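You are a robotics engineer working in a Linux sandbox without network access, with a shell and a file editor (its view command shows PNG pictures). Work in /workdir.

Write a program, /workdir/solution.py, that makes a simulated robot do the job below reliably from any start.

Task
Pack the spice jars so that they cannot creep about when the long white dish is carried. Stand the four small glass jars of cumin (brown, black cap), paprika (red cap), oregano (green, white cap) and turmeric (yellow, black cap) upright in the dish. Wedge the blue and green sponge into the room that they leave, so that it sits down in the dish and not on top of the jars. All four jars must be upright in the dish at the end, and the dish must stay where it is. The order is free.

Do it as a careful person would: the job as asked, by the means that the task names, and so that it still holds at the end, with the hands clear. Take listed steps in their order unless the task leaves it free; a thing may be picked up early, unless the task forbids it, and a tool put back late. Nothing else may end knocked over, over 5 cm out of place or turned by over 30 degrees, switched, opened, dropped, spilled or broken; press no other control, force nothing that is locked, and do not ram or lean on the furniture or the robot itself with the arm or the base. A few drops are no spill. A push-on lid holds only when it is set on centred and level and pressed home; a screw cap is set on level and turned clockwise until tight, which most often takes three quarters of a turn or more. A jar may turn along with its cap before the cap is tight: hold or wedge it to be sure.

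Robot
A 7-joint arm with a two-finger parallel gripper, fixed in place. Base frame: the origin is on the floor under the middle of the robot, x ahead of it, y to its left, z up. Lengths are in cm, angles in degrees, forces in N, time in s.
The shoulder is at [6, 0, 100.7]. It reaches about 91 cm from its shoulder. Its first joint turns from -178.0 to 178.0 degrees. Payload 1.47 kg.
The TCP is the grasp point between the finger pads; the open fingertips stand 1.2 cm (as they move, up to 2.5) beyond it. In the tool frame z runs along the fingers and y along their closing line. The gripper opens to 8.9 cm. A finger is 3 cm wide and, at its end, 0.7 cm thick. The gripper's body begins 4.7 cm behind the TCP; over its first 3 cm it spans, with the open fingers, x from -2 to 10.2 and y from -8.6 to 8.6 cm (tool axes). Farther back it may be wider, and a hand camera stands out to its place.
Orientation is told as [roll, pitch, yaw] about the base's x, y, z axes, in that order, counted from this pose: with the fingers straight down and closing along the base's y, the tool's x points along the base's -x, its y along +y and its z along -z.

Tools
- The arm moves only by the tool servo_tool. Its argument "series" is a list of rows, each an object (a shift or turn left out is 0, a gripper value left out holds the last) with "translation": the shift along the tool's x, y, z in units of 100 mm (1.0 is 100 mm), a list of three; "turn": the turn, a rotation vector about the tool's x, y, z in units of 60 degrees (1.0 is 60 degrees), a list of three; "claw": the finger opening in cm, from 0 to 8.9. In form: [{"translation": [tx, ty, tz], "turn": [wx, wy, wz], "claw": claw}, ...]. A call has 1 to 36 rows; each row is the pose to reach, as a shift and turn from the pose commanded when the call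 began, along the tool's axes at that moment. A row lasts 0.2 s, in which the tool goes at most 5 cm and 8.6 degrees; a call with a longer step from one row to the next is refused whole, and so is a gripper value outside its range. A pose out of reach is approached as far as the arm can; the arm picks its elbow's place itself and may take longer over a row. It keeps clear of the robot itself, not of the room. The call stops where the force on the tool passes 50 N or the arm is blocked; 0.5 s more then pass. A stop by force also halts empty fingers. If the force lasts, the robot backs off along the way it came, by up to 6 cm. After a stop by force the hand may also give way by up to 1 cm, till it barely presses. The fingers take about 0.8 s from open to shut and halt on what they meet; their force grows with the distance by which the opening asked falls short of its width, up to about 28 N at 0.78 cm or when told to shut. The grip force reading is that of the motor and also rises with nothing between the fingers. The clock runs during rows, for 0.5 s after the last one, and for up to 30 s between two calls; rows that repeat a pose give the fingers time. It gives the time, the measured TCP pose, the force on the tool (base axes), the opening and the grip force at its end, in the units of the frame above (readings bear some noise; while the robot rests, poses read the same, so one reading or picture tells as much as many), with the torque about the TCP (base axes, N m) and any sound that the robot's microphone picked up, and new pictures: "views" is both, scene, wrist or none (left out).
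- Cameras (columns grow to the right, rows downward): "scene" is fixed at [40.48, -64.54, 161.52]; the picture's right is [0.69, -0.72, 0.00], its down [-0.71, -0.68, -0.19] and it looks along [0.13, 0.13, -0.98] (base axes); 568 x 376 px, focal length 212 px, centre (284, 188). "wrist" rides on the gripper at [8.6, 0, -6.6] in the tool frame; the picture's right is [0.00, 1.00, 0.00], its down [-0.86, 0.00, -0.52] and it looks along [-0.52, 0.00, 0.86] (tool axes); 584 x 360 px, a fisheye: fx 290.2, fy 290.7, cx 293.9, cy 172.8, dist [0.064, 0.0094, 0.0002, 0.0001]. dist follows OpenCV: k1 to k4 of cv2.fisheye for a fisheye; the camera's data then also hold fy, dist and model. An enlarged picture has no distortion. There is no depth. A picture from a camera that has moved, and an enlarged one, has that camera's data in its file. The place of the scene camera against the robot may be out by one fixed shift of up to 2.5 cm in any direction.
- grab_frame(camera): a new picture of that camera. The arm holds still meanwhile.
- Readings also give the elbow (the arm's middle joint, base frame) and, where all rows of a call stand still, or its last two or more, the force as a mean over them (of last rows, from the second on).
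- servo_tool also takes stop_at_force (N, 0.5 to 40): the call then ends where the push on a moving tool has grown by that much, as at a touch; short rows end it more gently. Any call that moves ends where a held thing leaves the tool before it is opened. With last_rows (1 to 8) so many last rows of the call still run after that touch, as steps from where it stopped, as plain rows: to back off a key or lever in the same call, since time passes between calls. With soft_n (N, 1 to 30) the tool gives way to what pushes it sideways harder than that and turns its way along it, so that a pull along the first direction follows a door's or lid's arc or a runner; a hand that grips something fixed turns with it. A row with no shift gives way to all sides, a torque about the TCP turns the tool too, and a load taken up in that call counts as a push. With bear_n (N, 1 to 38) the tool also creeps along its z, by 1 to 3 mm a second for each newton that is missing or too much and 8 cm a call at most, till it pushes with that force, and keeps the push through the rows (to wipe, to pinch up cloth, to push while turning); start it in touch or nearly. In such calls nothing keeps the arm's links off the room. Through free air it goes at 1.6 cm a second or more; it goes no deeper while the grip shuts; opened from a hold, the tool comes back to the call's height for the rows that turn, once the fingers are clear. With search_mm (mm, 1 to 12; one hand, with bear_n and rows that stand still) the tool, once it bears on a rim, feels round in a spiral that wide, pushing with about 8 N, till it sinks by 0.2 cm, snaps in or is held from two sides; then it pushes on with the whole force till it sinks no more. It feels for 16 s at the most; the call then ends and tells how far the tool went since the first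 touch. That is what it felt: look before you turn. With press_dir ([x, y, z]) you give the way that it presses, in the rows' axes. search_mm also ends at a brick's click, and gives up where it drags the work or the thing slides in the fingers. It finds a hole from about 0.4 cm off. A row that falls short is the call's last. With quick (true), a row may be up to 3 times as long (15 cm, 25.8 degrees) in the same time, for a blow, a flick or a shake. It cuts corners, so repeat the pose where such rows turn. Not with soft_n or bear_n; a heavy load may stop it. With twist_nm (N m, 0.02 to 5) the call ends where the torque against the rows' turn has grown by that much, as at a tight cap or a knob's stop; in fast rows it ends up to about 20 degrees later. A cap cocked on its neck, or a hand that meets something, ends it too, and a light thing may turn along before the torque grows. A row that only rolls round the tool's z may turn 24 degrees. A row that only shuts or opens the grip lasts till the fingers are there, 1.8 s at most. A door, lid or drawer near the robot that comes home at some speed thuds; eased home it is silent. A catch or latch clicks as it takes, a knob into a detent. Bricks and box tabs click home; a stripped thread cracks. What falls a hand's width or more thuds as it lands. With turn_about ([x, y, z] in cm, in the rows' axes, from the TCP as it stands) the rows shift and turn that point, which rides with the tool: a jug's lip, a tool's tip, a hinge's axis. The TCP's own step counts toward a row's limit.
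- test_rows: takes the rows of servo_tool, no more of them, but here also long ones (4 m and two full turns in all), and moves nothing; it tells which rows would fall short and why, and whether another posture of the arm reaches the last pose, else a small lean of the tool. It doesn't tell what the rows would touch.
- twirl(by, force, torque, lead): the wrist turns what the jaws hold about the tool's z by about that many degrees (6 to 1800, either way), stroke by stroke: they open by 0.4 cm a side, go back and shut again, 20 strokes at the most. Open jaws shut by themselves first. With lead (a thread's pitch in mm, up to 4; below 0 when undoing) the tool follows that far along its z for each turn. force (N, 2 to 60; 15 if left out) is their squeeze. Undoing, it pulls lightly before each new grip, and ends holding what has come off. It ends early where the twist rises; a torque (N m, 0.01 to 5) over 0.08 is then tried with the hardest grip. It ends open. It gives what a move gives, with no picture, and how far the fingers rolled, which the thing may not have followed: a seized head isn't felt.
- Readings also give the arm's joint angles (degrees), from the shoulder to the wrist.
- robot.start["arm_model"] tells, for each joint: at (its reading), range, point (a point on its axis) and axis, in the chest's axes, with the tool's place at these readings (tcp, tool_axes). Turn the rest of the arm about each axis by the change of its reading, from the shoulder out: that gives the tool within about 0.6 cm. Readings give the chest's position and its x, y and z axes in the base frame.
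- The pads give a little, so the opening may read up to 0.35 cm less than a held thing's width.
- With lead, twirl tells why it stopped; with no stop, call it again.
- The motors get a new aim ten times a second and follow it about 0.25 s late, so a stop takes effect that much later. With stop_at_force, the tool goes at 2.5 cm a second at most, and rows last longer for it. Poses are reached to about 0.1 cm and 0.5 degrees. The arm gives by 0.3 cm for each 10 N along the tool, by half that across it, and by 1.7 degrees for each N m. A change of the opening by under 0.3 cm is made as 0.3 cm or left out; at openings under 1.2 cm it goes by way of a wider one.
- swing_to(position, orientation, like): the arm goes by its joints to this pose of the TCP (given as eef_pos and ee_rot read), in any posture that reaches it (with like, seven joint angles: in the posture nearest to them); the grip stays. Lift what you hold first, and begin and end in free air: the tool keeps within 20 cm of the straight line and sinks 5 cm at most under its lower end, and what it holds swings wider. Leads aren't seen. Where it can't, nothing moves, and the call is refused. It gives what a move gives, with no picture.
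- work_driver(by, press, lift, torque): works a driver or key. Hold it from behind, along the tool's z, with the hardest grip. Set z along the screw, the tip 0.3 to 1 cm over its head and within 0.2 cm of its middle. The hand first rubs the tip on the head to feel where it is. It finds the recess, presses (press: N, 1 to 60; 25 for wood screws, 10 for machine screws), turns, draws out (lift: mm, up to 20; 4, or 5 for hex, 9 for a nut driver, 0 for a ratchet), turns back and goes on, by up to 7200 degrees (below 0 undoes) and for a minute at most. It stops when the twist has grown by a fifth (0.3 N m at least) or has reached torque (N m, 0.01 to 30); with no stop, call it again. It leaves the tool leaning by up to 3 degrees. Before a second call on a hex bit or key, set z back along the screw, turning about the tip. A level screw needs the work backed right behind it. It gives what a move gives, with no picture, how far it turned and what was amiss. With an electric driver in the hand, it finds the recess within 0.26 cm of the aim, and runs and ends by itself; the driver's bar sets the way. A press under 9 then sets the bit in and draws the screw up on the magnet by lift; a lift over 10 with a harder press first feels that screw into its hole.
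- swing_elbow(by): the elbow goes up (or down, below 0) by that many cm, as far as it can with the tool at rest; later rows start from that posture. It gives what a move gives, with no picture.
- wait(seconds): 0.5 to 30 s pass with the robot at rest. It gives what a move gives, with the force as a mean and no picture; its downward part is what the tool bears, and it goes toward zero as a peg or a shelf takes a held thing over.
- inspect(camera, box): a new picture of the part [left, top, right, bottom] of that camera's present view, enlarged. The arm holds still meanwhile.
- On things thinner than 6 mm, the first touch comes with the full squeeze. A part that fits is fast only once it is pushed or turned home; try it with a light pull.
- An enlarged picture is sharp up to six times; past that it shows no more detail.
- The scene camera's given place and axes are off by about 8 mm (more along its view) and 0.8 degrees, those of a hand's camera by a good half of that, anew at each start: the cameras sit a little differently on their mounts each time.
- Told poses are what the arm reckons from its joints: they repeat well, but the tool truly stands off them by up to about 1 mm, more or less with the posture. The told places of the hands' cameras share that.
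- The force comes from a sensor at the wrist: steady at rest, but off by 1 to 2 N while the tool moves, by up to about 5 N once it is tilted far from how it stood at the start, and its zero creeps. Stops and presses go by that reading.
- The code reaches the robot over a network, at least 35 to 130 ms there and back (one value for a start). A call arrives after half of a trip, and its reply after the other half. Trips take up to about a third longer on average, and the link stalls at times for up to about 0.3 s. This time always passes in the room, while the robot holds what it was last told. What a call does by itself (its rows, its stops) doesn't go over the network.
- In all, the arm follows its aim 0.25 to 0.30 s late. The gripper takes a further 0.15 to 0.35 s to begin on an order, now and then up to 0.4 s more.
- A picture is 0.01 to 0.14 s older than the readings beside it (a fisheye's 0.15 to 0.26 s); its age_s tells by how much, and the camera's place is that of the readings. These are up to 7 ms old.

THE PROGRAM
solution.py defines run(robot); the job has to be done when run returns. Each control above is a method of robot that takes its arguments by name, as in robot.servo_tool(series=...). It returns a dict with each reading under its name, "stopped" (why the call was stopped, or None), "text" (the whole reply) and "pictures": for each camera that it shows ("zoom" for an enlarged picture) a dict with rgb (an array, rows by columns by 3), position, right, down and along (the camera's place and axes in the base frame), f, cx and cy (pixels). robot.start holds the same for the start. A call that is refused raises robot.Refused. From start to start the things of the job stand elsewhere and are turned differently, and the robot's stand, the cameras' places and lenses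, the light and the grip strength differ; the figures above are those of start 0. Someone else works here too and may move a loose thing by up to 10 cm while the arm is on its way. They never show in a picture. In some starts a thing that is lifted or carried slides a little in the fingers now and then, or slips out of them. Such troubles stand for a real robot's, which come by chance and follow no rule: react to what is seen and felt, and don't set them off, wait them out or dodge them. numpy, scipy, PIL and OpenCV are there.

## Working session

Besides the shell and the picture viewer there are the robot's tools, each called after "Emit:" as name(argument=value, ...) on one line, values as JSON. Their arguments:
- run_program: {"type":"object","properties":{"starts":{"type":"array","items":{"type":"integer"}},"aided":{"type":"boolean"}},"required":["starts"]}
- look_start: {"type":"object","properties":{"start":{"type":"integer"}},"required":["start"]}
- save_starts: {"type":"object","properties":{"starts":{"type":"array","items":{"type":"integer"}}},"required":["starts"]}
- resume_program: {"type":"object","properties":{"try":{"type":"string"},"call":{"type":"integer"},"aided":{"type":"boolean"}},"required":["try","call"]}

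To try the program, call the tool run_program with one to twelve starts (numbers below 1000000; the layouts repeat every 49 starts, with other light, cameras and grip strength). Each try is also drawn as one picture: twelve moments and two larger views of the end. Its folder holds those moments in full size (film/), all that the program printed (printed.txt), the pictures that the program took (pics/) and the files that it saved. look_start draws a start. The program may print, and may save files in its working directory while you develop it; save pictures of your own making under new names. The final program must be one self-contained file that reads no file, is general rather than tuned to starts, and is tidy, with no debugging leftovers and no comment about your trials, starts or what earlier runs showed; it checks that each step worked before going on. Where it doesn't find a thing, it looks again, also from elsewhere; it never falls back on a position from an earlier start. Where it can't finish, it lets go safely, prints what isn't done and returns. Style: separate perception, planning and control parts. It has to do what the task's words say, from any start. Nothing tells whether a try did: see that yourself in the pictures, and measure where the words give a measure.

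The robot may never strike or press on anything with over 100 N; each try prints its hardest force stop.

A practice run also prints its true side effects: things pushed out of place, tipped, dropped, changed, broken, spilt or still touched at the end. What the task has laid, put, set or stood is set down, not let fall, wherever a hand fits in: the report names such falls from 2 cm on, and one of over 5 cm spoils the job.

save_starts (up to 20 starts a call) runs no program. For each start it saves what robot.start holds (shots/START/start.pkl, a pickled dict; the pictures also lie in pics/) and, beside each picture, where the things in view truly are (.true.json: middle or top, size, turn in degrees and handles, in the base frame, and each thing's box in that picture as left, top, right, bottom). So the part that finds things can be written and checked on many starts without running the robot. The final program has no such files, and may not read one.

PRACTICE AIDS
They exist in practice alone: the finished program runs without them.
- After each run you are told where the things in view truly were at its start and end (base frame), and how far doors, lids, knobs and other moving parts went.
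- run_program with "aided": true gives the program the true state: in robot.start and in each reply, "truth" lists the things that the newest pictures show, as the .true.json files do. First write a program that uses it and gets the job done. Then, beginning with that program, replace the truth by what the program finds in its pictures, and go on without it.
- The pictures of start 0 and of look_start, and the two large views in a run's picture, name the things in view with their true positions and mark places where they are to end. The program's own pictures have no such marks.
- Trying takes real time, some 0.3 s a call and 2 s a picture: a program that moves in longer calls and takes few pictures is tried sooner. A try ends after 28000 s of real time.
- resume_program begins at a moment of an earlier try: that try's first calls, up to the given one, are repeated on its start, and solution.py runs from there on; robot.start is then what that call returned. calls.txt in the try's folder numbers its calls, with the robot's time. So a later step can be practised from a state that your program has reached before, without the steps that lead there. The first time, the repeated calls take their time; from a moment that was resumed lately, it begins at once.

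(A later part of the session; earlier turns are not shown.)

View /workdir/tmp/m.png

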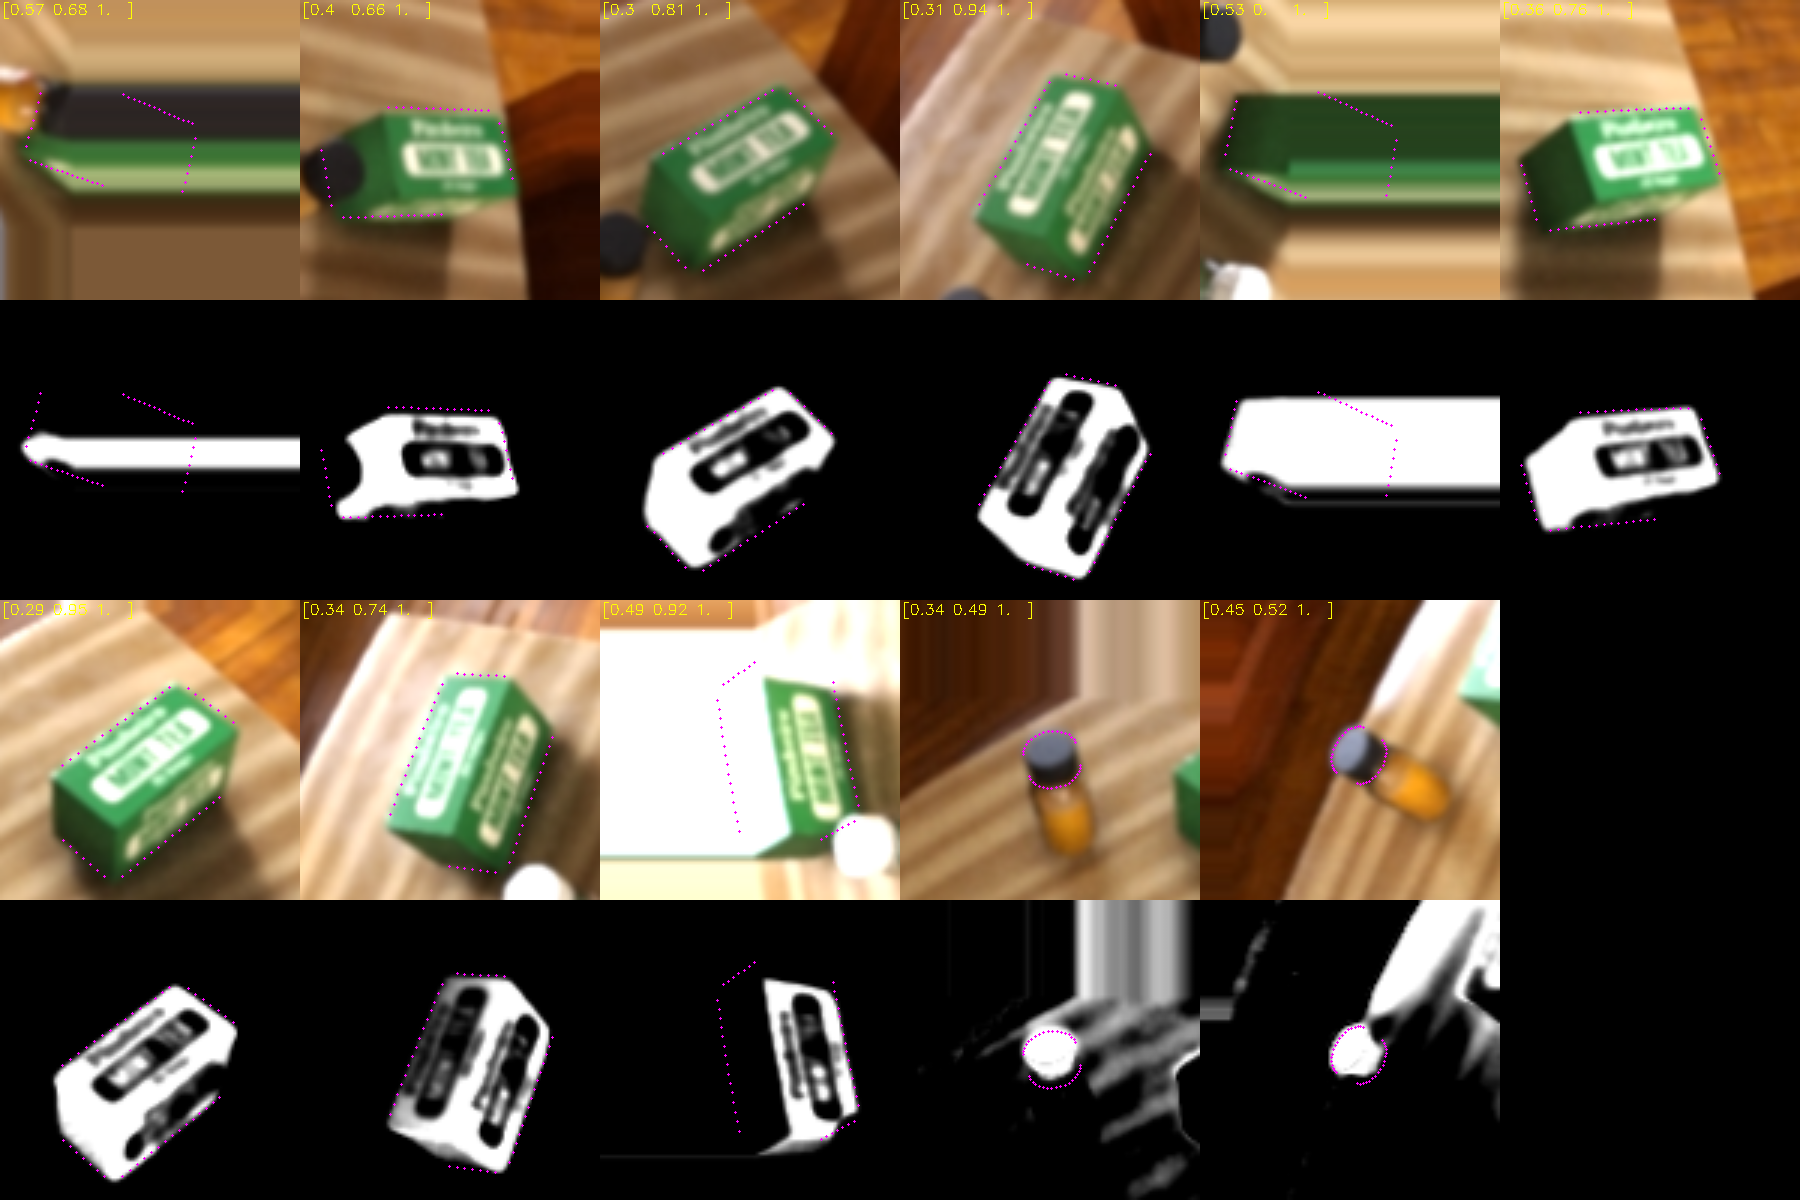

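```bash
cd /workdir && ls -la . src dev tmp | head -120 && cat src/a_head.py
```

```text
.:
total 88
drwxr-xr-x  9 agent agent  4096 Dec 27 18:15 .
drwxr-xr-x 22 root  root   4096 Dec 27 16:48 ..
-rw-r--r--  1 agent agent    91 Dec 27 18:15 build_aided.sh
drwxr-xr-x  2 agent agent  4096 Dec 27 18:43 dev
drwxr-xr-x  2 agent agent  4096 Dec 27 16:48 pics
drwxr-xr-x 23 agent agent  4096 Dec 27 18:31 runs
drwxr-xr-x 41 agent agent  4096 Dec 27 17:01 shots
-rw-r--r--  1 agent agent 45555 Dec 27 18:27 solution.py
drwxr-xr-x  2 agent agent  4096 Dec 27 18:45 src
drwxr-xr-x  3 agent agent  4096 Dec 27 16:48 start0
drwxr-xr-x  2 agent agent  4096 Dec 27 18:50 tmp

dev:
total 48
drwxr-xr-x 2 agent agent 4096 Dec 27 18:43 .
drwxr-xr-x 9 agent agent 4096 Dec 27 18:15 ..
-rw-r--r-- 1 agent agent 3405 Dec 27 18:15 aided_eyes.py
-rw-r--r-- 1 agent agent 2994 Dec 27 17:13 base.py
-rw-r--r-- 1 agent agent 1372 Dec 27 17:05 e1.py
-rw-r--r-- 1 agent agent 1569 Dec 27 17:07 e2.py
-rw-r--r-- 1 agent agent 1573 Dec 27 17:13 e3.py
-rw-r--r-- 1 agent agent  920 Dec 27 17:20 e4.py
-rw-r--r-- 1 agent agent 1825 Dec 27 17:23 e5.py
-rw-r--r-- 1 agent agent  416 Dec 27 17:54 e6.py
-rw-r--r-- 1 agent agent 1183 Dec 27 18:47 lib.py
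-rw-r--r-- 1 agent agent 2196 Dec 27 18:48 plantest.py

src:
total 80
drwxr-xr-x 2 agent agent  4096 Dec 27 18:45 .
drwxr-xr-x 9 agent agent  4096 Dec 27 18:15 ..
-rw-r--r-- 1 agent agent  8881 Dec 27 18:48 a_head.py
-rw-r--r-- 1 agent agent 19760 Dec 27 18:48 b_perc.py
-rw-r--r-- 1 agent agent 23677 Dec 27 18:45 c_plan.py
-rw-r--r-- 1 agent agent  4777 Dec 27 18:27 d_ctrl.py
-rw-r--r-- 1 agent agent  5848 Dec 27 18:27 e_job.py

tmp:
total 16272
drwxr-xr-x 2 agent agent    4096 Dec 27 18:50 .
drwxr-xr-x 9 agent agent    4096 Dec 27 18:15 ..
-rw-r--r-- 1 agent agent   27106 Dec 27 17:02 all.txt
-rw-r--r-- 1 agent agent    1771 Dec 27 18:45 bias.py
-rw-r--r-- 1 agent agent     902 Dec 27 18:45 cal.py
-rw-r--r-- 1 agent agent    1511 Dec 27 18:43 col.py
-rw-r--r-- 1 agent agent    1571 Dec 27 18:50 dbg.py
-rw-r--r-- 1 agent agent     754 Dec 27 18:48 det.py
-rw-r--r-- 1 agent agent     966 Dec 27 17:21 gp.py
-rw-r--r-- 1 agent agent    1006 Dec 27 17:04 kin.py
-rw-r--r-- 1 agent agent     926 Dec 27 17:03 lay.py
-rw-r--r-- 1 agent agent 1198578 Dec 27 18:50 m.png
-rw-r--r-- 1 agent agent     625 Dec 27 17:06 mont.py
-rw-r--r-- 1 agent agent    1309 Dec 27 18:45 mounts.pkl
-rw-r--r-- 1 agent agent    2028 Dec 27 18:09 p1.txt
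-rw-r--r-- 1 agent agent    1986 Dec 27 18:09 p2.txt
-rw-r--r-- 1 agent agent    1052 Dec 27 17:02 sheet.py
-rw-r--r-- 1 agent agent 4710822 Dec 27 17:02 sheet0.png
-rw-r--r-- 1 agent agent 4685505 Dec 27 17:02 sheet1.png
-rw-r--r-- 1 agent agent 4802110 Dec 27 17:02 sheet2.png
-rw-r--r-- 1 agent agent 1165642 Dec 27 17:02 sheet3.png
"""Pack four spice jars into the long white dish and wedge the sponge against them.

The jars go into one end of the dish as a two-by-two block, which fills its width.
The sponge is lowered lengthwise behind them, pushes them together and is then
twisted: two of its corners are squeezed between the long walls and a third sits
in the groove between the last two jars.

Parts: geometry and world model, perception, planning, control, the job.
Lengths are in cm, angles in degrees and forces in N, all in the base frame.
"""
from dataclasses import dataclass, field, replace
from itertools import islice

import cv2
import numpy as np
from scipy import ndimage
from scipy.optimize import least_squares
from scipy.spatial import ConvexHull
from scipy.spatial.transform import Rotation

# =============================================================================
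# Geometry and world model
# =============================================================================

TABLE_Z = 91.0                              # nominal height of the table top
JAR_COUNT = 4
JAR_RADIUS, JAR_HEIGHT, JAR_SHOULDER = 2.3, 10.7, 7.9
CAP_RADIUS, CAP_HEIGHT = 1.95, 1.8
DISH_OUTER, DISH_INNER = (13.25, 5.25), (12.85, 4.85)       # half sizes
DISH_FLOOR, DISH_HEIGHT = 0.4, 1.6
SPONGE_HALF, SPONGE_HEIGHT = (4.8, 3.3), 3.2
CARTON_HALF, CARTON_HEIGHT = (6.5, 3.25), 7.5
SLAB_SIZES = {"dish": (DISH_OUTER, DISH_HEIGHT), "sponge": (SPONGE_HALF, SPONGE_HEIGHT),
              "carton": (CARTON_HALF, CARTON_HEIGHT)}

UP = np.array([0.0, 0.0, 1.0])
SHOULDER = np.array([6.0, 0.0, 100.7])
TOOL_DOWN = np.diag([-1.0, 1.0, -1.0])      # the tool's axes at orientation [0, 0, 0]


class Trouble(Exception):
    """A step could not be planned or did not work; the text says which."""


def wrap(angle, period=360.0):
    return (angle + period / 2) % period - period / 2


def direction(angle):
    angle = np.radians(angle)
    return np.stack([np.cos(angle), np.sin(angle)], axis=-1)


def bearing(vector):
    return np.degrees(np.arctan2(vector[..., 1], vector[..., 0]))


def norm(vector):
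    return np.linalg.norm(vector, axis=-1)


def azimuth(place):
    """The direction of a place as seen from the shoulder."""
    return bearing(place[..., :2] - SHOULDER[:2])


def radius(place):
    return norm(place[..., :2] - SHOULDER[:2])


def turn_matrix(angle):
    return np.column_stack([direction(angle), direction(angle + 90)])


def make_pose(xy, z, heading, lean):
    """A pose is [x, y, z, heading, lean]; arrays of poses broadcast.

    The hand camera stands out toward the heading, the fingers lean that way from
    straight down, and their closing line is always level.
    """
    xy = np.asarray(xy, float)
    return np.stack(np.broadcast_arrays(xy[..., 0], xy[..., 1], z, heading, lean), axis=-1)


def tool_axes(pose):
    """The tool's x, y and z axes as the columns of a matrix."""
    heading, lean = np.radians(pose[..., 3]), np.radians(pose[..., 4:5])
    ahead = np.stack([np.cos(heading), np.sin(heading), 0 * heading], axis=-1)
    x = np.cos(lean) * ahead + np.sin(lean) * UP
    z = np.sin(lean) * ahead - np.cos(lean) * UP
    return np.stack([x, np.cross(z, x), z], axis=-1)


def raised(pose, height):
    return pose + np.array([0, 0, height, 0, 0])


def backed_off(pose, height):
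    """The pose drawn back along the fingers until it stands higher by that much."""
    along = tool_axes(pose)[..., 2]
    result = np.array(pose)
    result[..., :3] += along * height / along[..., 2:]
    return result


def wrist_turn(pose):
    """The heading counted from the arm's own direction, which is what the last joint does."""
    return wrap(pose[..., 3] - azimuth(pose))


def box_points(xs, ys, zs, spacing):
    """Points on the surface of a box."""
    axes = [np.linspace(low, high, int(np.ceil(abs(high - low) / spacing)) + 1) for low, high in (xs, ys, zs)]
    grid = np.stack(np.meshgrid(*axes, indexing="ij"), axis=-1)
    surface = np.ones(grid.shape[:3], bool)
    surface[1:-1, 1:-1, 1:-1] = False
    return grid[surface]


def fingertip_reach(opening):
    return np.interp(opening, [2.0, 4.6, 6.6, 8.9], [2.5, 2.25, 1.87, 1.2])


def finger_parts(opening):
    """The convex parts of the finger on the +y side, each as points in the tool frame."""
    inner, tip = opening / 2, fingertip_reach(opening)
    link = np.linspace([0, inner + 1.8, tip - 4.4], [0, min(inner + 5.0, 8.7), tip - 7.5], 6)
    return [box_points((-1.55, 1.55), (inner, inner + 0.75), (tip - 5.3, tip), 0.9),
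            box_points((-1.0, 1.0), (inner + 0.75, inner + 1.45), (tip - 4.0, tip - 0.9), 1.05),
            box_points((-1.55, 1.55), (inner + 0.75, inner + 1.8), (tip - 5.3, tip - 4.0), 1.3),
            np.vstack([link + [0.8, 0, 0], link - [0.8, 0, 0]])]


def hand_points(opening):
    """The outline of fingers, gripper body and camera in the tool frame."""
    finger = np.vstack(finger_parts(opening))
    body = [box_points((-half, half), (-5.4, 5.4), (z, z), 1.4)
            for z, half in ((-4.7, 2.1), (-7.0, 2.5), (-10.0, 3.0), (-13.0, 3.6))]
    back_box = box_points((-5.9, -3.0), (-2.5, 2.5), (-12.6, -8.0), 1.7)
    camera = box_points((7.4, 11.2), (-1.6, 1.6), (-10.3, -6.4), 2.0)
    return np.vstack([finger, finger * [1, -1, 1], *body, back_box, camera])


def prism_distance(flat_distance, height_above):
    outside = np.hypot(np.maximum(flat_distance, 0), np.maximum(height_above, 0))
    return outside + np.minimum(np.maximum(flat_distance, height_above), 0)


def rectangle_distance(local, half):
    beyond = np.abs(local) - half
    return prism_distance(beyond[..., 0], beyond[..., 1])


@dataclass(eq=False)
class Jar:
    """An upright jar."""
    xy: np.ndarray
    base: float
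    yaw: float = 0.0
    kind: str = "jar"

    @property
    def top(self):
        return self.base + JAR_HEIGHT

    def footprint(self):
        return self.xy + JAR_RADIUS * direction(np.arange(0, 360, 20))

    def distance(self, points):
        off_axis, z = norm(points[..., :2] - self.xy), points[..., 2]
        return np.minimum(prism_distance(off_axis - JAR_RADIUS, z - self.base - JAR_SHOULDER),
                          prism_distance(off_axis - CAP_RADIUS, z - self.top))


@dataclass(eq=False)
class Slab:
    """A box-shaped thing that lies flat: the dish, the sponge or a carton."""
    xy: np.ndarray
    base: float
    yaw: float
    kind: str

    @property
    def half(self):
        return np.array(SLAB_SIZES[self.kind][0])

    @property
    def top(self):
        return self.base + SLAB_SIZES[self.kind][1]

    def to_local(self, xy):
        return (xy - self.xy) @ turn_matrix(self.yaw)

    def to_world(self, local):
        return self.xy + np.asarray(local) @ turn_matrix(self.yaw).T

    def footprint(self):
        corners = np.array([[1, 1], [-1, 1], [-1, -1], [1, -1], [1, 1]]) * self.half
        return self.to_world(np.linspace(corners[:-1], corners[1:], 6, endpoint=False).reshape(-1, 2))

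    def flat_distance(self, xy):
        return rectangle_distance(self.to_local(xy), self.half)

    def distance(self, points):
        return prism_distance(self.flat_distance(points[..., :2]), points[..., 2] - self.top)


@dataclass
class World:
    """What is known to stand on the table."""
    table_z: float = TABLE_Z
    jars: list = field(default_factory=list)
    dish: Slab = None
    sponge: Slab = None
    carton: Slab = None
    trodden: list = field(default_factory=list)     # outlines of things that have stood there: surely table

    def things(self, without=()):
        things = self.jars + [self.dish, self.sponge, self.carton]
        return [thing for thing in things if thing is not None and thing not in without]

    def add(self, thing):
        if thing.kind == "jar":
            self.jars.append(thing)
        else:
            setattr(self, thing.kind, thing)
        thing.base = self.support_z(thing)

    def remove(self, thing):
        self.trodden.append(thing.footprint())
        if thing.kind == "jar":
            self.jars.remove(thing)
        else:
            setattr(self, thing.kind, None)

    def support_z(self, thing):
        """The height of its underside: on the table, in the dish, or aslant on the dish's rim."""
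        if self.dish is None or thing.kind == "dish":
            return self.table_z
        outside = self.dish.flat_distance(thing.xy + 0.7 * (thing.footprint() - thing.xy))
        if outside.max() < 0:
            return self.table_z + DISH_FLOOR
        return self.table_z + (0.7 * DISH_HEIGHT if outside.min() < 0 else 0.0)

    def depth_on_table(self, xy):
        """How far places lie inside the part of the table that things have stood on."""
        points = np.vstack(self.trodden + [thing.footprint() for thing in self.things()])
        edges = ConvexHull(points).equations
        return -(xy @ edges[:, :2].T + edges[:, 2]).max(axis=-1)
```

```bash
cd /workdir && cat src/b_perc.py
```

```text
# =============================================================================
# Perception
# =============================================================================

COLOURS = {"dish": "white", "sponge": "green", "carton": "green"}
COLOUR_DEPTHS = {"jar": 2.05, "dish": 0.0, "sponge": 0.4, "carton": CARTON_HEIGHT}     # down its sides
EDGE_GROWTHS = {"jar": 0.0, "dish": 0.05, "sponge": -0.12, "carton": 0.0}              # of its top over its size
MOUNT_DOUBT = np.array([0.5, 0.5, 1.0, 0.007, 0.007, 0.007])
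COARSEST_PIXEL = 0.42                       # views that resolve a thing worse than this tell nothing
SEEN, ABSENT = 0.55, 0.35                   # shares of an outline that shows where it should


def ramp(value, low, high):
    return np.clip((value - low) / (high - low), 0, 1)


def at_height(xy, z):
    return np.stack(np.broadcast_arrays(xy[..., 0], xy[..., 1], z), axis=-1)


class View:
    """A picture of the hand camera, with the hand as it stood. load is what it held, in the tool frame."""

    def __init__(self, reading, mount, load=None):
        picture = reading["pictures"]["wrist"]
        self.focal = np.array([picture["f"], picture["fy"]])
        self.middle = np.array([picture["cx"], picture["cy"]])
        self.distortion = np.asarray(picture["dist"], float)
        self.told_position = np.asarray(picture["position"], float)
        self.told_axes = np.column_stack([picture[key] for key in ("right", "down", "along")])

        self.image = cv2.GaussianBlur(picture["rgb"].astype(np.float32), (0, 0), 0.7)
        self.tone = np.log(self.image + 12)
        red, green, blue = np.moveaxis(self.image + 4, -1, 0)
        brightness = (red + green + blue) / 3
        neutral = ramp(blue / red, 0.58, 0.78) * ramp(green / red, 1.35, 1.15)
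        self.colours = {
            "green": ramp(green / np.maximum(red, blue), 1.1, 1.4),
            "red": ramp(green / red, 0.55, 0.42) * ramp(blue / green, 0.42, 0.55),
            "black": neutral * ramp(brightness / np.median(brightness), 1.7, 1.1),
            "white": neutral * ramp(brightness / np.median(brightness), 0.7, 1.3),
            "table": ramp(blue / green, 0.45, 0.55) * ramp(blue / red, 0.85, 0.75) * ramp(green / red, 0.58, 0.66)}
        self.colours["cap"] = np.max([self.colours[colour] for colour in ("red", "white", "black")], axis=0)

        tcp, axes = measured_frame(reading)
        parts = [part * [1, side, 1] for part in finger_parts(reading["finger_gap"]) for side in (1, -1)]
        parts.append(box_points((-2.5, 2.5), (-5.4, 5.4), (-5.0, -4.2), 1.0))
        self.hand = [tcp + part @ axes.T for part in parts + ([] if load is None else [load])]
        self.remount(mount)

    def camera(self, mount):
        """The camera's place and axes, if it sits off by a shift and a turn (radians) along its own axes."""
        return (self.told_position + self.told_axes @ mount[:3],
                self.told_axes @ Rotation.from_rotvec(mount[3:]).as_matrix())

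    def remount(self, mount):
        self.position, self.axes = self.camera(mount)
        covered = np.zeros(self.image.shape[:2], np.uint8)
        for part in self.hand:
            cv2.fillConvexPoly(covered, cv2.convexHull(self.project(part).astype(np.int32)), 1)
        self.free = 1.0 - cv2.dilate(covered, np.ones((15, 15), np.uint8)).astype(np.float32)
        self.free[[0, 1, -2, -1]] = self.free[:, [0, 1, -2, -1]] = 0

    def project(self, points):
        local = (points - self.position) @ self.axes
        off_axis = np.maximum(norm(local[..., :2]), 1e-9)
        angle = np.arctan2(off_axis, local[..., 2])
        bent = angle * np.polyval([*self.distortion[::-1], 1.0], angle ** 2)
        return self.middle + self.focal * local[..., :2] * (bent / off_axis)[..., None]

    def sample(self, points, *images):
        """The images' values where the points (at least two axes of them) show; 0 outside the picture."""
        pixels = self.project(points).astype(np.float32).reshape(-1, points.shape[-2], 2)
        chunks = np.array_split(pixels, len(pixels) // 30000 + 1)
        return [np.concatenate([cv2.remap(image, chunk, None, cv2.INTER_LINEAR) for chunk in chunks])
                .reshape(points.shape[:-1] + image.shape[2:]) for image in images]

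    def pixel_size(self, thing):
        """The length that a pixel spans on the thing's top, at the most."""
        sight = at_height(thing.xy, thing.top) - self.position
        return norm(sight) ** 2 / max(-sight[2], 1.0) / self.focal[0]

    def unhidden(self, points, others):
        """Whether the camera sees the points past the other things."""
        sight = self.position - points
        rays = points[:, None] + sight[:, None] / sight[:, None, 2:] * np.arange(0.4, 11, 0.7)[:, None]
        return np.all([np.ones(len(points), bool)] + [other.distance(rays).min(axis=1) > 0.1 for other in others], axis=0)


def rim(thing):
    """Points along the edge of the thing's top and their outward normals, in its own frame."""
    if thing.kind == "jar":
        normals = direction(np.arange(0, 360, 10.0))
        return CAP_RADIUS * normals, normals
    points, normals = [], []
    for normal in direction(np.arange(0, 360, 90.0)):
        along = np.array([-normal[1], normal[0]])
        straight = np.abs(along) @ thing.half - 1.0
        steps = np.linspace(-straight, straight, int(2 * straight / 0.8) + 2)
        points.append(normal * (thing.half + EDGE_GROWTHS[thing.kind]) + steps[:, None] * along)
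        normals.append(np.tile(normal, (len(steps), 1)))
    return np.vstack(points), np.vstack(normals)


def outline(view, thing, xy, yaw):
    """The thing's outline as the camera would see it at the places xy [..., 2]: points and normals."""
    points, normals = (part @ turn_matrix(yaw).T for part in rim(thing))
    points = xy[..., None, :] + points
    side_shows = np.sum((view.position[:2] - points) * normals, axis=-1) > 0
    return at_height(points, thing.top - COLOUR_DEPTHS[thing.kind] * side_shows), at_height(normals, 0)


def outline_scores(view, thing, places, yaw, wanted=True):
    """For each place, the share of the outline that shows there, and the share that is in view."""
    points, normals = outline(view, thing, places, yaw)
    step = normals * max(1.5 * view.pixel_size(thing), 0.15)
    image = view.tone if thing.kind == "jar" else view.colours[COLOURS[thing.kind]]
    (inner, inner_free), (outer, outer_free) = (view.sample(points + side * step, image, view.free) for side in (-1, 1))
    if thing.kind == "jar":
        spots = at_height(places[:, None] + 0.55 * rim(thing)[0][::4], thing.top)
        top, coloured = view.sample(spots, image, view.colours["cap"])
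        own = top.mean(axis=1, keepdims=True)
        plain = ramp(norm(top - own).mean(axis=1), 0.4, 0.18) * ramp(coloured.mean(axis=1), 0.15, 0.5)
        contrast = ramp(norm(outer - own) - norm(inner - own), 0, 0.35) * plain[:, None]
    else:
        contrast = ramp(inner - outer, 0, 0.6)
    usable = inner_free * outer_free * wanted
    shown = np.sum(usable * contrast, axis=-1)
    return shown / np.maximum(usable.sum(axis=-1), 0.3 * len(normals)), usable.mean(axis=-1)


@dataclass
class Sighting:
    """Rays (camera frame) to the edge of a thing, and how far under its top they meet it."""
    view: View
    thing: object
    rays: np.ndarray
    depths: np.ndarray
    spread: float

    def misfit(self, mount, xy, yaw, top):
        """By how much the rays miss the outline of the thing at that place, in units of their spread."""
        position, axes = self.view.camera(mount)
        rays = self.rays @ axes.T
        local = (position[:2] + rays[:, :2] * ((top - self.depths - position[2]) / rays[:, 2])[:, None] - xy)
        if self.thing.kind == "jar":
            return (norm(local) - CAP_RADIUS) / self.spread
        return rectangle_distance(local @ turn_matrix(yaw), self.thing.half + EDGE_GROWTHS[self.thing.kind]) / self.spread


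def trace(view, thing, guess, wanted):
    """Finds the edge exactly, near the outline of the guess."""
    points, normals = outline(view, thing, guess.xy, guess.yaw)
    pixel = view.pixel_size(thing)
    offsets = np.linspace(-1, 1, 17) * max(2.5 * pixel, 0.3)
    colours, free = view.sample(points[:, None] + offsets[:, None] * normals[:, None], view.image, view.free)
    change = colours[:, 10:14].mean(axis=1) - colours[:, 3:7].mean(axis=1)
    slope = np.gradient(np.sum(colours * change[:, None], axis=-1), axis=1)
    peak = np.maximum(slope - 0.6 * slope.max(axis=1, keepdims=True), 0)
    good = wanted & (free.min(axis=1) > 0.9) & (norm(change) > 10) & (np.abs(np.argmax(slope, axis=1) - 8) < 7)
    if thing.kind == "dish":
        good &= np.sum((view.position - points) * normals, axis=1) < 0.3 * (view.position[2] - thing.top)
    edge = points[good] + normals[good] * (peak[good] @ offsets / peak[good].sum(axis=1))[:, None]
    return Sighting(view, thing, (edge - view.position) @ view.axes, thing.top - edge[:, 2], 0.03 + 0.4 * pixel)


def match(view, thing, others, reach):
    """Looks for the thing within reach of its place.

    Gives the share of its outline that shows (None if too little is in view), the thing as found
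    and the sighting.
    """
    wanted = view.unhidden(outline(view, thing, thing.xy, thing.yaw)[0], others)
    if outline_scores(view, thing, thing.xy[None], thing.yaw, wanted)[1][0] < (0.6 if thing.kind == "jar" else 0.33):
        return None, thing, None
    spacing = max(view.pixel_size(thing), 0.15)
    guess, score = thing, 0.0
    for extent, step in ((reach, 1.5 * spacing), (spacing, 0.5 * spacing)):
        steps = np.arange(-np.ceil(extent / step), np.ceil(extent / step) + 1) * step
        shifts = np.stack(np.meshgrid(steps, steps), axis=-1).reshape(-1, 2)
        turns = [0.0] if thing.kind == "jar" else np.degrees(steps / norm(thing.half))
        places = guess.xy + shifts
        scores = np.array([outline_scores(view, thing, places, guess.yaw + turn, wanted)[0] for turn in turns])
        turn, place = np.unravel_index(np.argmax(scores - 0.03 * norm(shifts)), scores.shape)
        guess, score = replace(thing, xy=places[place], yaw=guess.yaw + turns[turn]), scores[turn, place]
    sighting = trace(view, thing, guess, wanted)
    return (score if len(sighting.rays) >= 12 else 0.0), guess, sighting


def settle(sighting, guess, mount):
    """The place that fits the sighting best; what it leaves open stays as guessed."""
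    def misfit(change):
        errors = sighting.misfit(mount, guess.xy + change[:2], guess.yaw + 6 * change[2], guess.top)
        return np.append(errors, change / 0.4)
    change = least_squares(misfit, np.zeros(3), loss="cauchy").x
    return replace(guess, xy=guess.xy + change[:2], yaw=guess.yaw + 6 * change[2])


def fit_mount(sightings, mount, table_z):
    """Fits the camera's mount, the table's height and the places of the things to all sightings at once."""
    things = list({id(sighting.thing): sighting.thing for sighting in sightings}.values())

    def misfit(values):
        places = values[7:].reshape(-1, 3)
        errors = [values[:6] / MOUNT_DOUBT, [(values[6] - TABLE_Z) / 2.0], places[:, 2] / 10]
        for sighting in sightings:
            thing, (x, y, turn) = sighting.thing, places[things.index(sighting.thing)]
            error = sighting.misfit(values[:6], np.array([x, y]), thing.yaw + turn, thing.top + values[6] - table_z)
            errors.append(np.sign(error) * np.sqrt(np.log1p(error ** 2) * 4 / len(error)))
        return np.concatenate(errors)

    start = np.concatenate([mount, [table_z], *[[*thing.xy, 0.0] for thing in things]])
    values = least_squares(misfit, start, x_scale="jac", ftol=1e-4, max_nfev=40).x
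    places = {thing: (place[:2], thing.yaw + place[2]) for thing, place in zip(things, values[7:].reshape(-1, 3))}
    return values[:6], values[6], places


def plan_grid(spacing):
    """Places [row, column, xy] that cover the arm's reach."""
    return np.stack(np.meshgrid(np.arange(-50, 100, spacing), np.arange(-96, 96, spacing)), axis=-1)


def kernel_grid(extent, spacing):
    steps = np.arange(-np.ceil(extent / spacing), np.ceil(extent / spacing) + 1) * spacing
    return np.stack(np.meshgrid(steps, steps), axis=-1)


def mean_over(image, mask):
    return cv2.filter2D(image, -1, (mask / mask.sum()).astype(np.float32), borderType=cv2.BORDER_CONSTANT)


def peaks(response, least, apart, count):
    """Indices of the highest local maxima."""
    found = np.argwhere((response > least) & (response == ndimage.maximum_filter(response, apart)))
    return [tuple(index) for index in found[np.argsort(-response[tuple(found.T)])][:count]]


def cap_candidates(view, top):
    """Places at that height where an even patch of a cap's colour has an edge all round it."""
    grid, rings = plan_grid(0.25), norm(kernel_grid(2.5, 0.25))
    slopes = np.hypot(*[norm(np.gradient(view.tone, axis=axis)) for axis in (0, 1)])
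    edges, coloured = view.sample(at_height(grid, top), ramp(slopes, 0.03, 0.16), view.colours["cap"] * view.free)
    response = mean_over(edges, np.abs(rings - CAP_RADIUS) < 0.2) - mean_over(edges, rings < 1.1)
    response *= (mean_over(coloured, rings < 1.3) > 0.6) & (np.abs(radius(grid) - 52) < 38)
    return [grid[index] for index in peaks(response, 0.3, 9, 16)]


def slab_candidates(views, kind, base):
    """Slabs of that kind, where the views together show a patch of its colour and size."""
    grid, model = plan_grid(0.5), Slab(np.zeros(2), base, 0.0, kind)
    points = at_height(grid, model.top - COLOUR_DEPTHS[kind] / 2)
    seen = [view.sample(points, view.colours[COLOURS[kind]], view.free) for view in views]
    votes = sum(free * (2 * colour - 1) for colour, free in seen) / np.maximum(sum(free for _, free in seen), 1)
    yaws, responses = np.arange(0, 180, 6.0), []
    for yaw in yaws:
        distance = replace(model, yaw=yaw).flat_distance(kernel_grid(norm(model.half) + 2, 0.5))
        responses.append(mean_over(votes, distance < 0) - mean_over(votes, (distance > 0) & (distance < 1.5)))
    response = np.max(responses, axis=0) * (np.abs(radius(grid) - 58) < 42)
    best_yaws = yaws[np.argmax(responses, axis=0)]
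    return [replace(model, xy=grid[index], yaw=best_yaws[index]) for index in peaks(response, 0.4, 9, 4)]


def on_table(view, thing):
    """Whether the table shows around the thing."""
    points, normals = (part @ turn_matrix(thing.yaw).T for part in rim(thing))
    around = at_height(thing.xy + points + np.array([2.0, 4.5, 7.0])[:, None, None] * normals, thing.base)
    table, free = view.sample(around, view.colours["table"], view.free)
    return np.sum(table * free) > 0.22 * free.sum()


def weigh(views, thing, others, reach):
    """How strongly the views speak for the thing (or against, below 0), and where it fits them best."""
    evidence, best, finest = 0.0, thing, np.inf
    for view in views:
        if view.pixel_size(thing) < COARSEST_PIXEL:
            score, guess, _ = match(view, thing, others, reach)
            if score is not None:
                score *= on_table(view, guess)
                evidence += score - SEEN
                if score > SEEN and view.pixel_size(thing) < finest:
                    best, finest = guess, view.pixel_size(thing)
    return evidence, best


def best_supported(views, candidates, others, count, reach):
    """Up to that many of the candidates that the views bear out and that leave each other room."""
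    found = []
    for evidence, thing in sorted((weigh(views, thing, others, reach) for thing in candidates), key=lambda pair: -pair[0]):
        solid = [other for other in others + found if other.kind != "dish" and thing.kind != "dish"]
        clear = all(other.distance(at_height(thing.xy, other.base)) > 1.3 for other in solid)
        if evidence > 0.12 and clear and len(found) < count:
            found.append(thing)
    return found


def find_jars(views, base, others, count, reach):
    candidates = []
    for view in views:
        for xy in cap_candidates(view, base + JAR_HEIGHT):
            if all(norm(xy - other.xy) > 1.2 for other in candidates + others if other.kind == "jar"):
                evidence, jar = weigh([view], Jar(xy, base), others, 0.5)
                if evidence > 0:
                    candidates.append(jar)
    return best_supported(views, candidates, others, count, reach)


class Eyes:
    """Keeps the world model true to the pictures."""

    def __init__(self):
        self.world = World()
        self.mount = np.zeros(6)
        self.views = []         # those taken since the table last changed
        self.confirmed = []     # the things that the newest view showed
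        self.changes = 0        # how often a thing has turned out to be elsewhere

    def add_view(self, reading, load=None):
        self.views.append(View(reading, self.mount, load))

    def missing(self):
        """The names of the job's things whose places are not known."""
        return (["a jar"] * (len(self.world.jars) < JAR_COUNT) + ["the dish"] * (self.world.dish is None)
                + ["the sponge"] * (self.world.sponge is None))

    def find(self, reach=0.8):
        """Searches the views for whatever is missing."""
        world, views = self.world, self.views
        for kind in ("dish", "sponge", "carton"):
            if getattr(world, kind) is None:
                candidates = slab_candidates(views, kind, world.table_z)
                for slab in best_supported(views, candidates, world.things(), 1, reach + 0.8):
                    world.add(slab)
        if len(world.jars) < JAR_COUNT:
            for jar in find_jars(views, world.table_z, world.things(), JAR_COUNT - len(world.jars), reach):
                world.add(jar)

    def calibrate(self):
        """Works out from the views so far how the camera sits on the hand and how high the table is."""
        world = self.world
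        for reach in (2.0, 0.6):
            matches = [match(view, thing, world.things(without=[thing]), reach) for view in self.views
                       for thing in world.things() if view.pixel_size(thing) < COARSEST_PIXEL]
            sightings = [sighting for score, _, sighting in matches if score and score > SEEN]
            self.mount, world.table_z, places = fit_mount(sightings, self.mount, world.table_z)
            for thing in world.things():
                thing.xy, thing.yaw = places.get(thing, (thing.xy, thing.yaw))
                thing.base = world.support_z(thing)
            for view in self.views:
                view.remount(self.mount)

    def track(self):
        """Checks each thing against the newest view: sharpens its place, or drops it if it is not there."""
        world, view = self.world, self.views[-1]
        self.confirmed, gone = [], []
        for thing in sorted(world.things(), key=lambda thing: -thing.top):
            pixel = view.pixel_size(thing)
            if pixel > 0.3:
                continue
            score, guess, sighting = match(view, thing, world.things(without=[thing] + gone), 1.2)
            if score is None:
                continue
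            if score > SEEN:
                found = settle(sighting, guess, self.mount)
                shift = norm(found.footprint() - thing.footprint()).max()
                self.changes += shift > 1.0
                if pixel < 0.16 or shift > 0.8:
                    thing.xy, thing.yaw = found.xy, found.yaw
                    thing.base = world.support_z(thing)
                self.confirmed.append(thing)
            elif score < ABSENT:
                gone.append(thing)
        for thing in gone:
            world.remove(thing)
            self.changes += 1
            self.views = [view]
```

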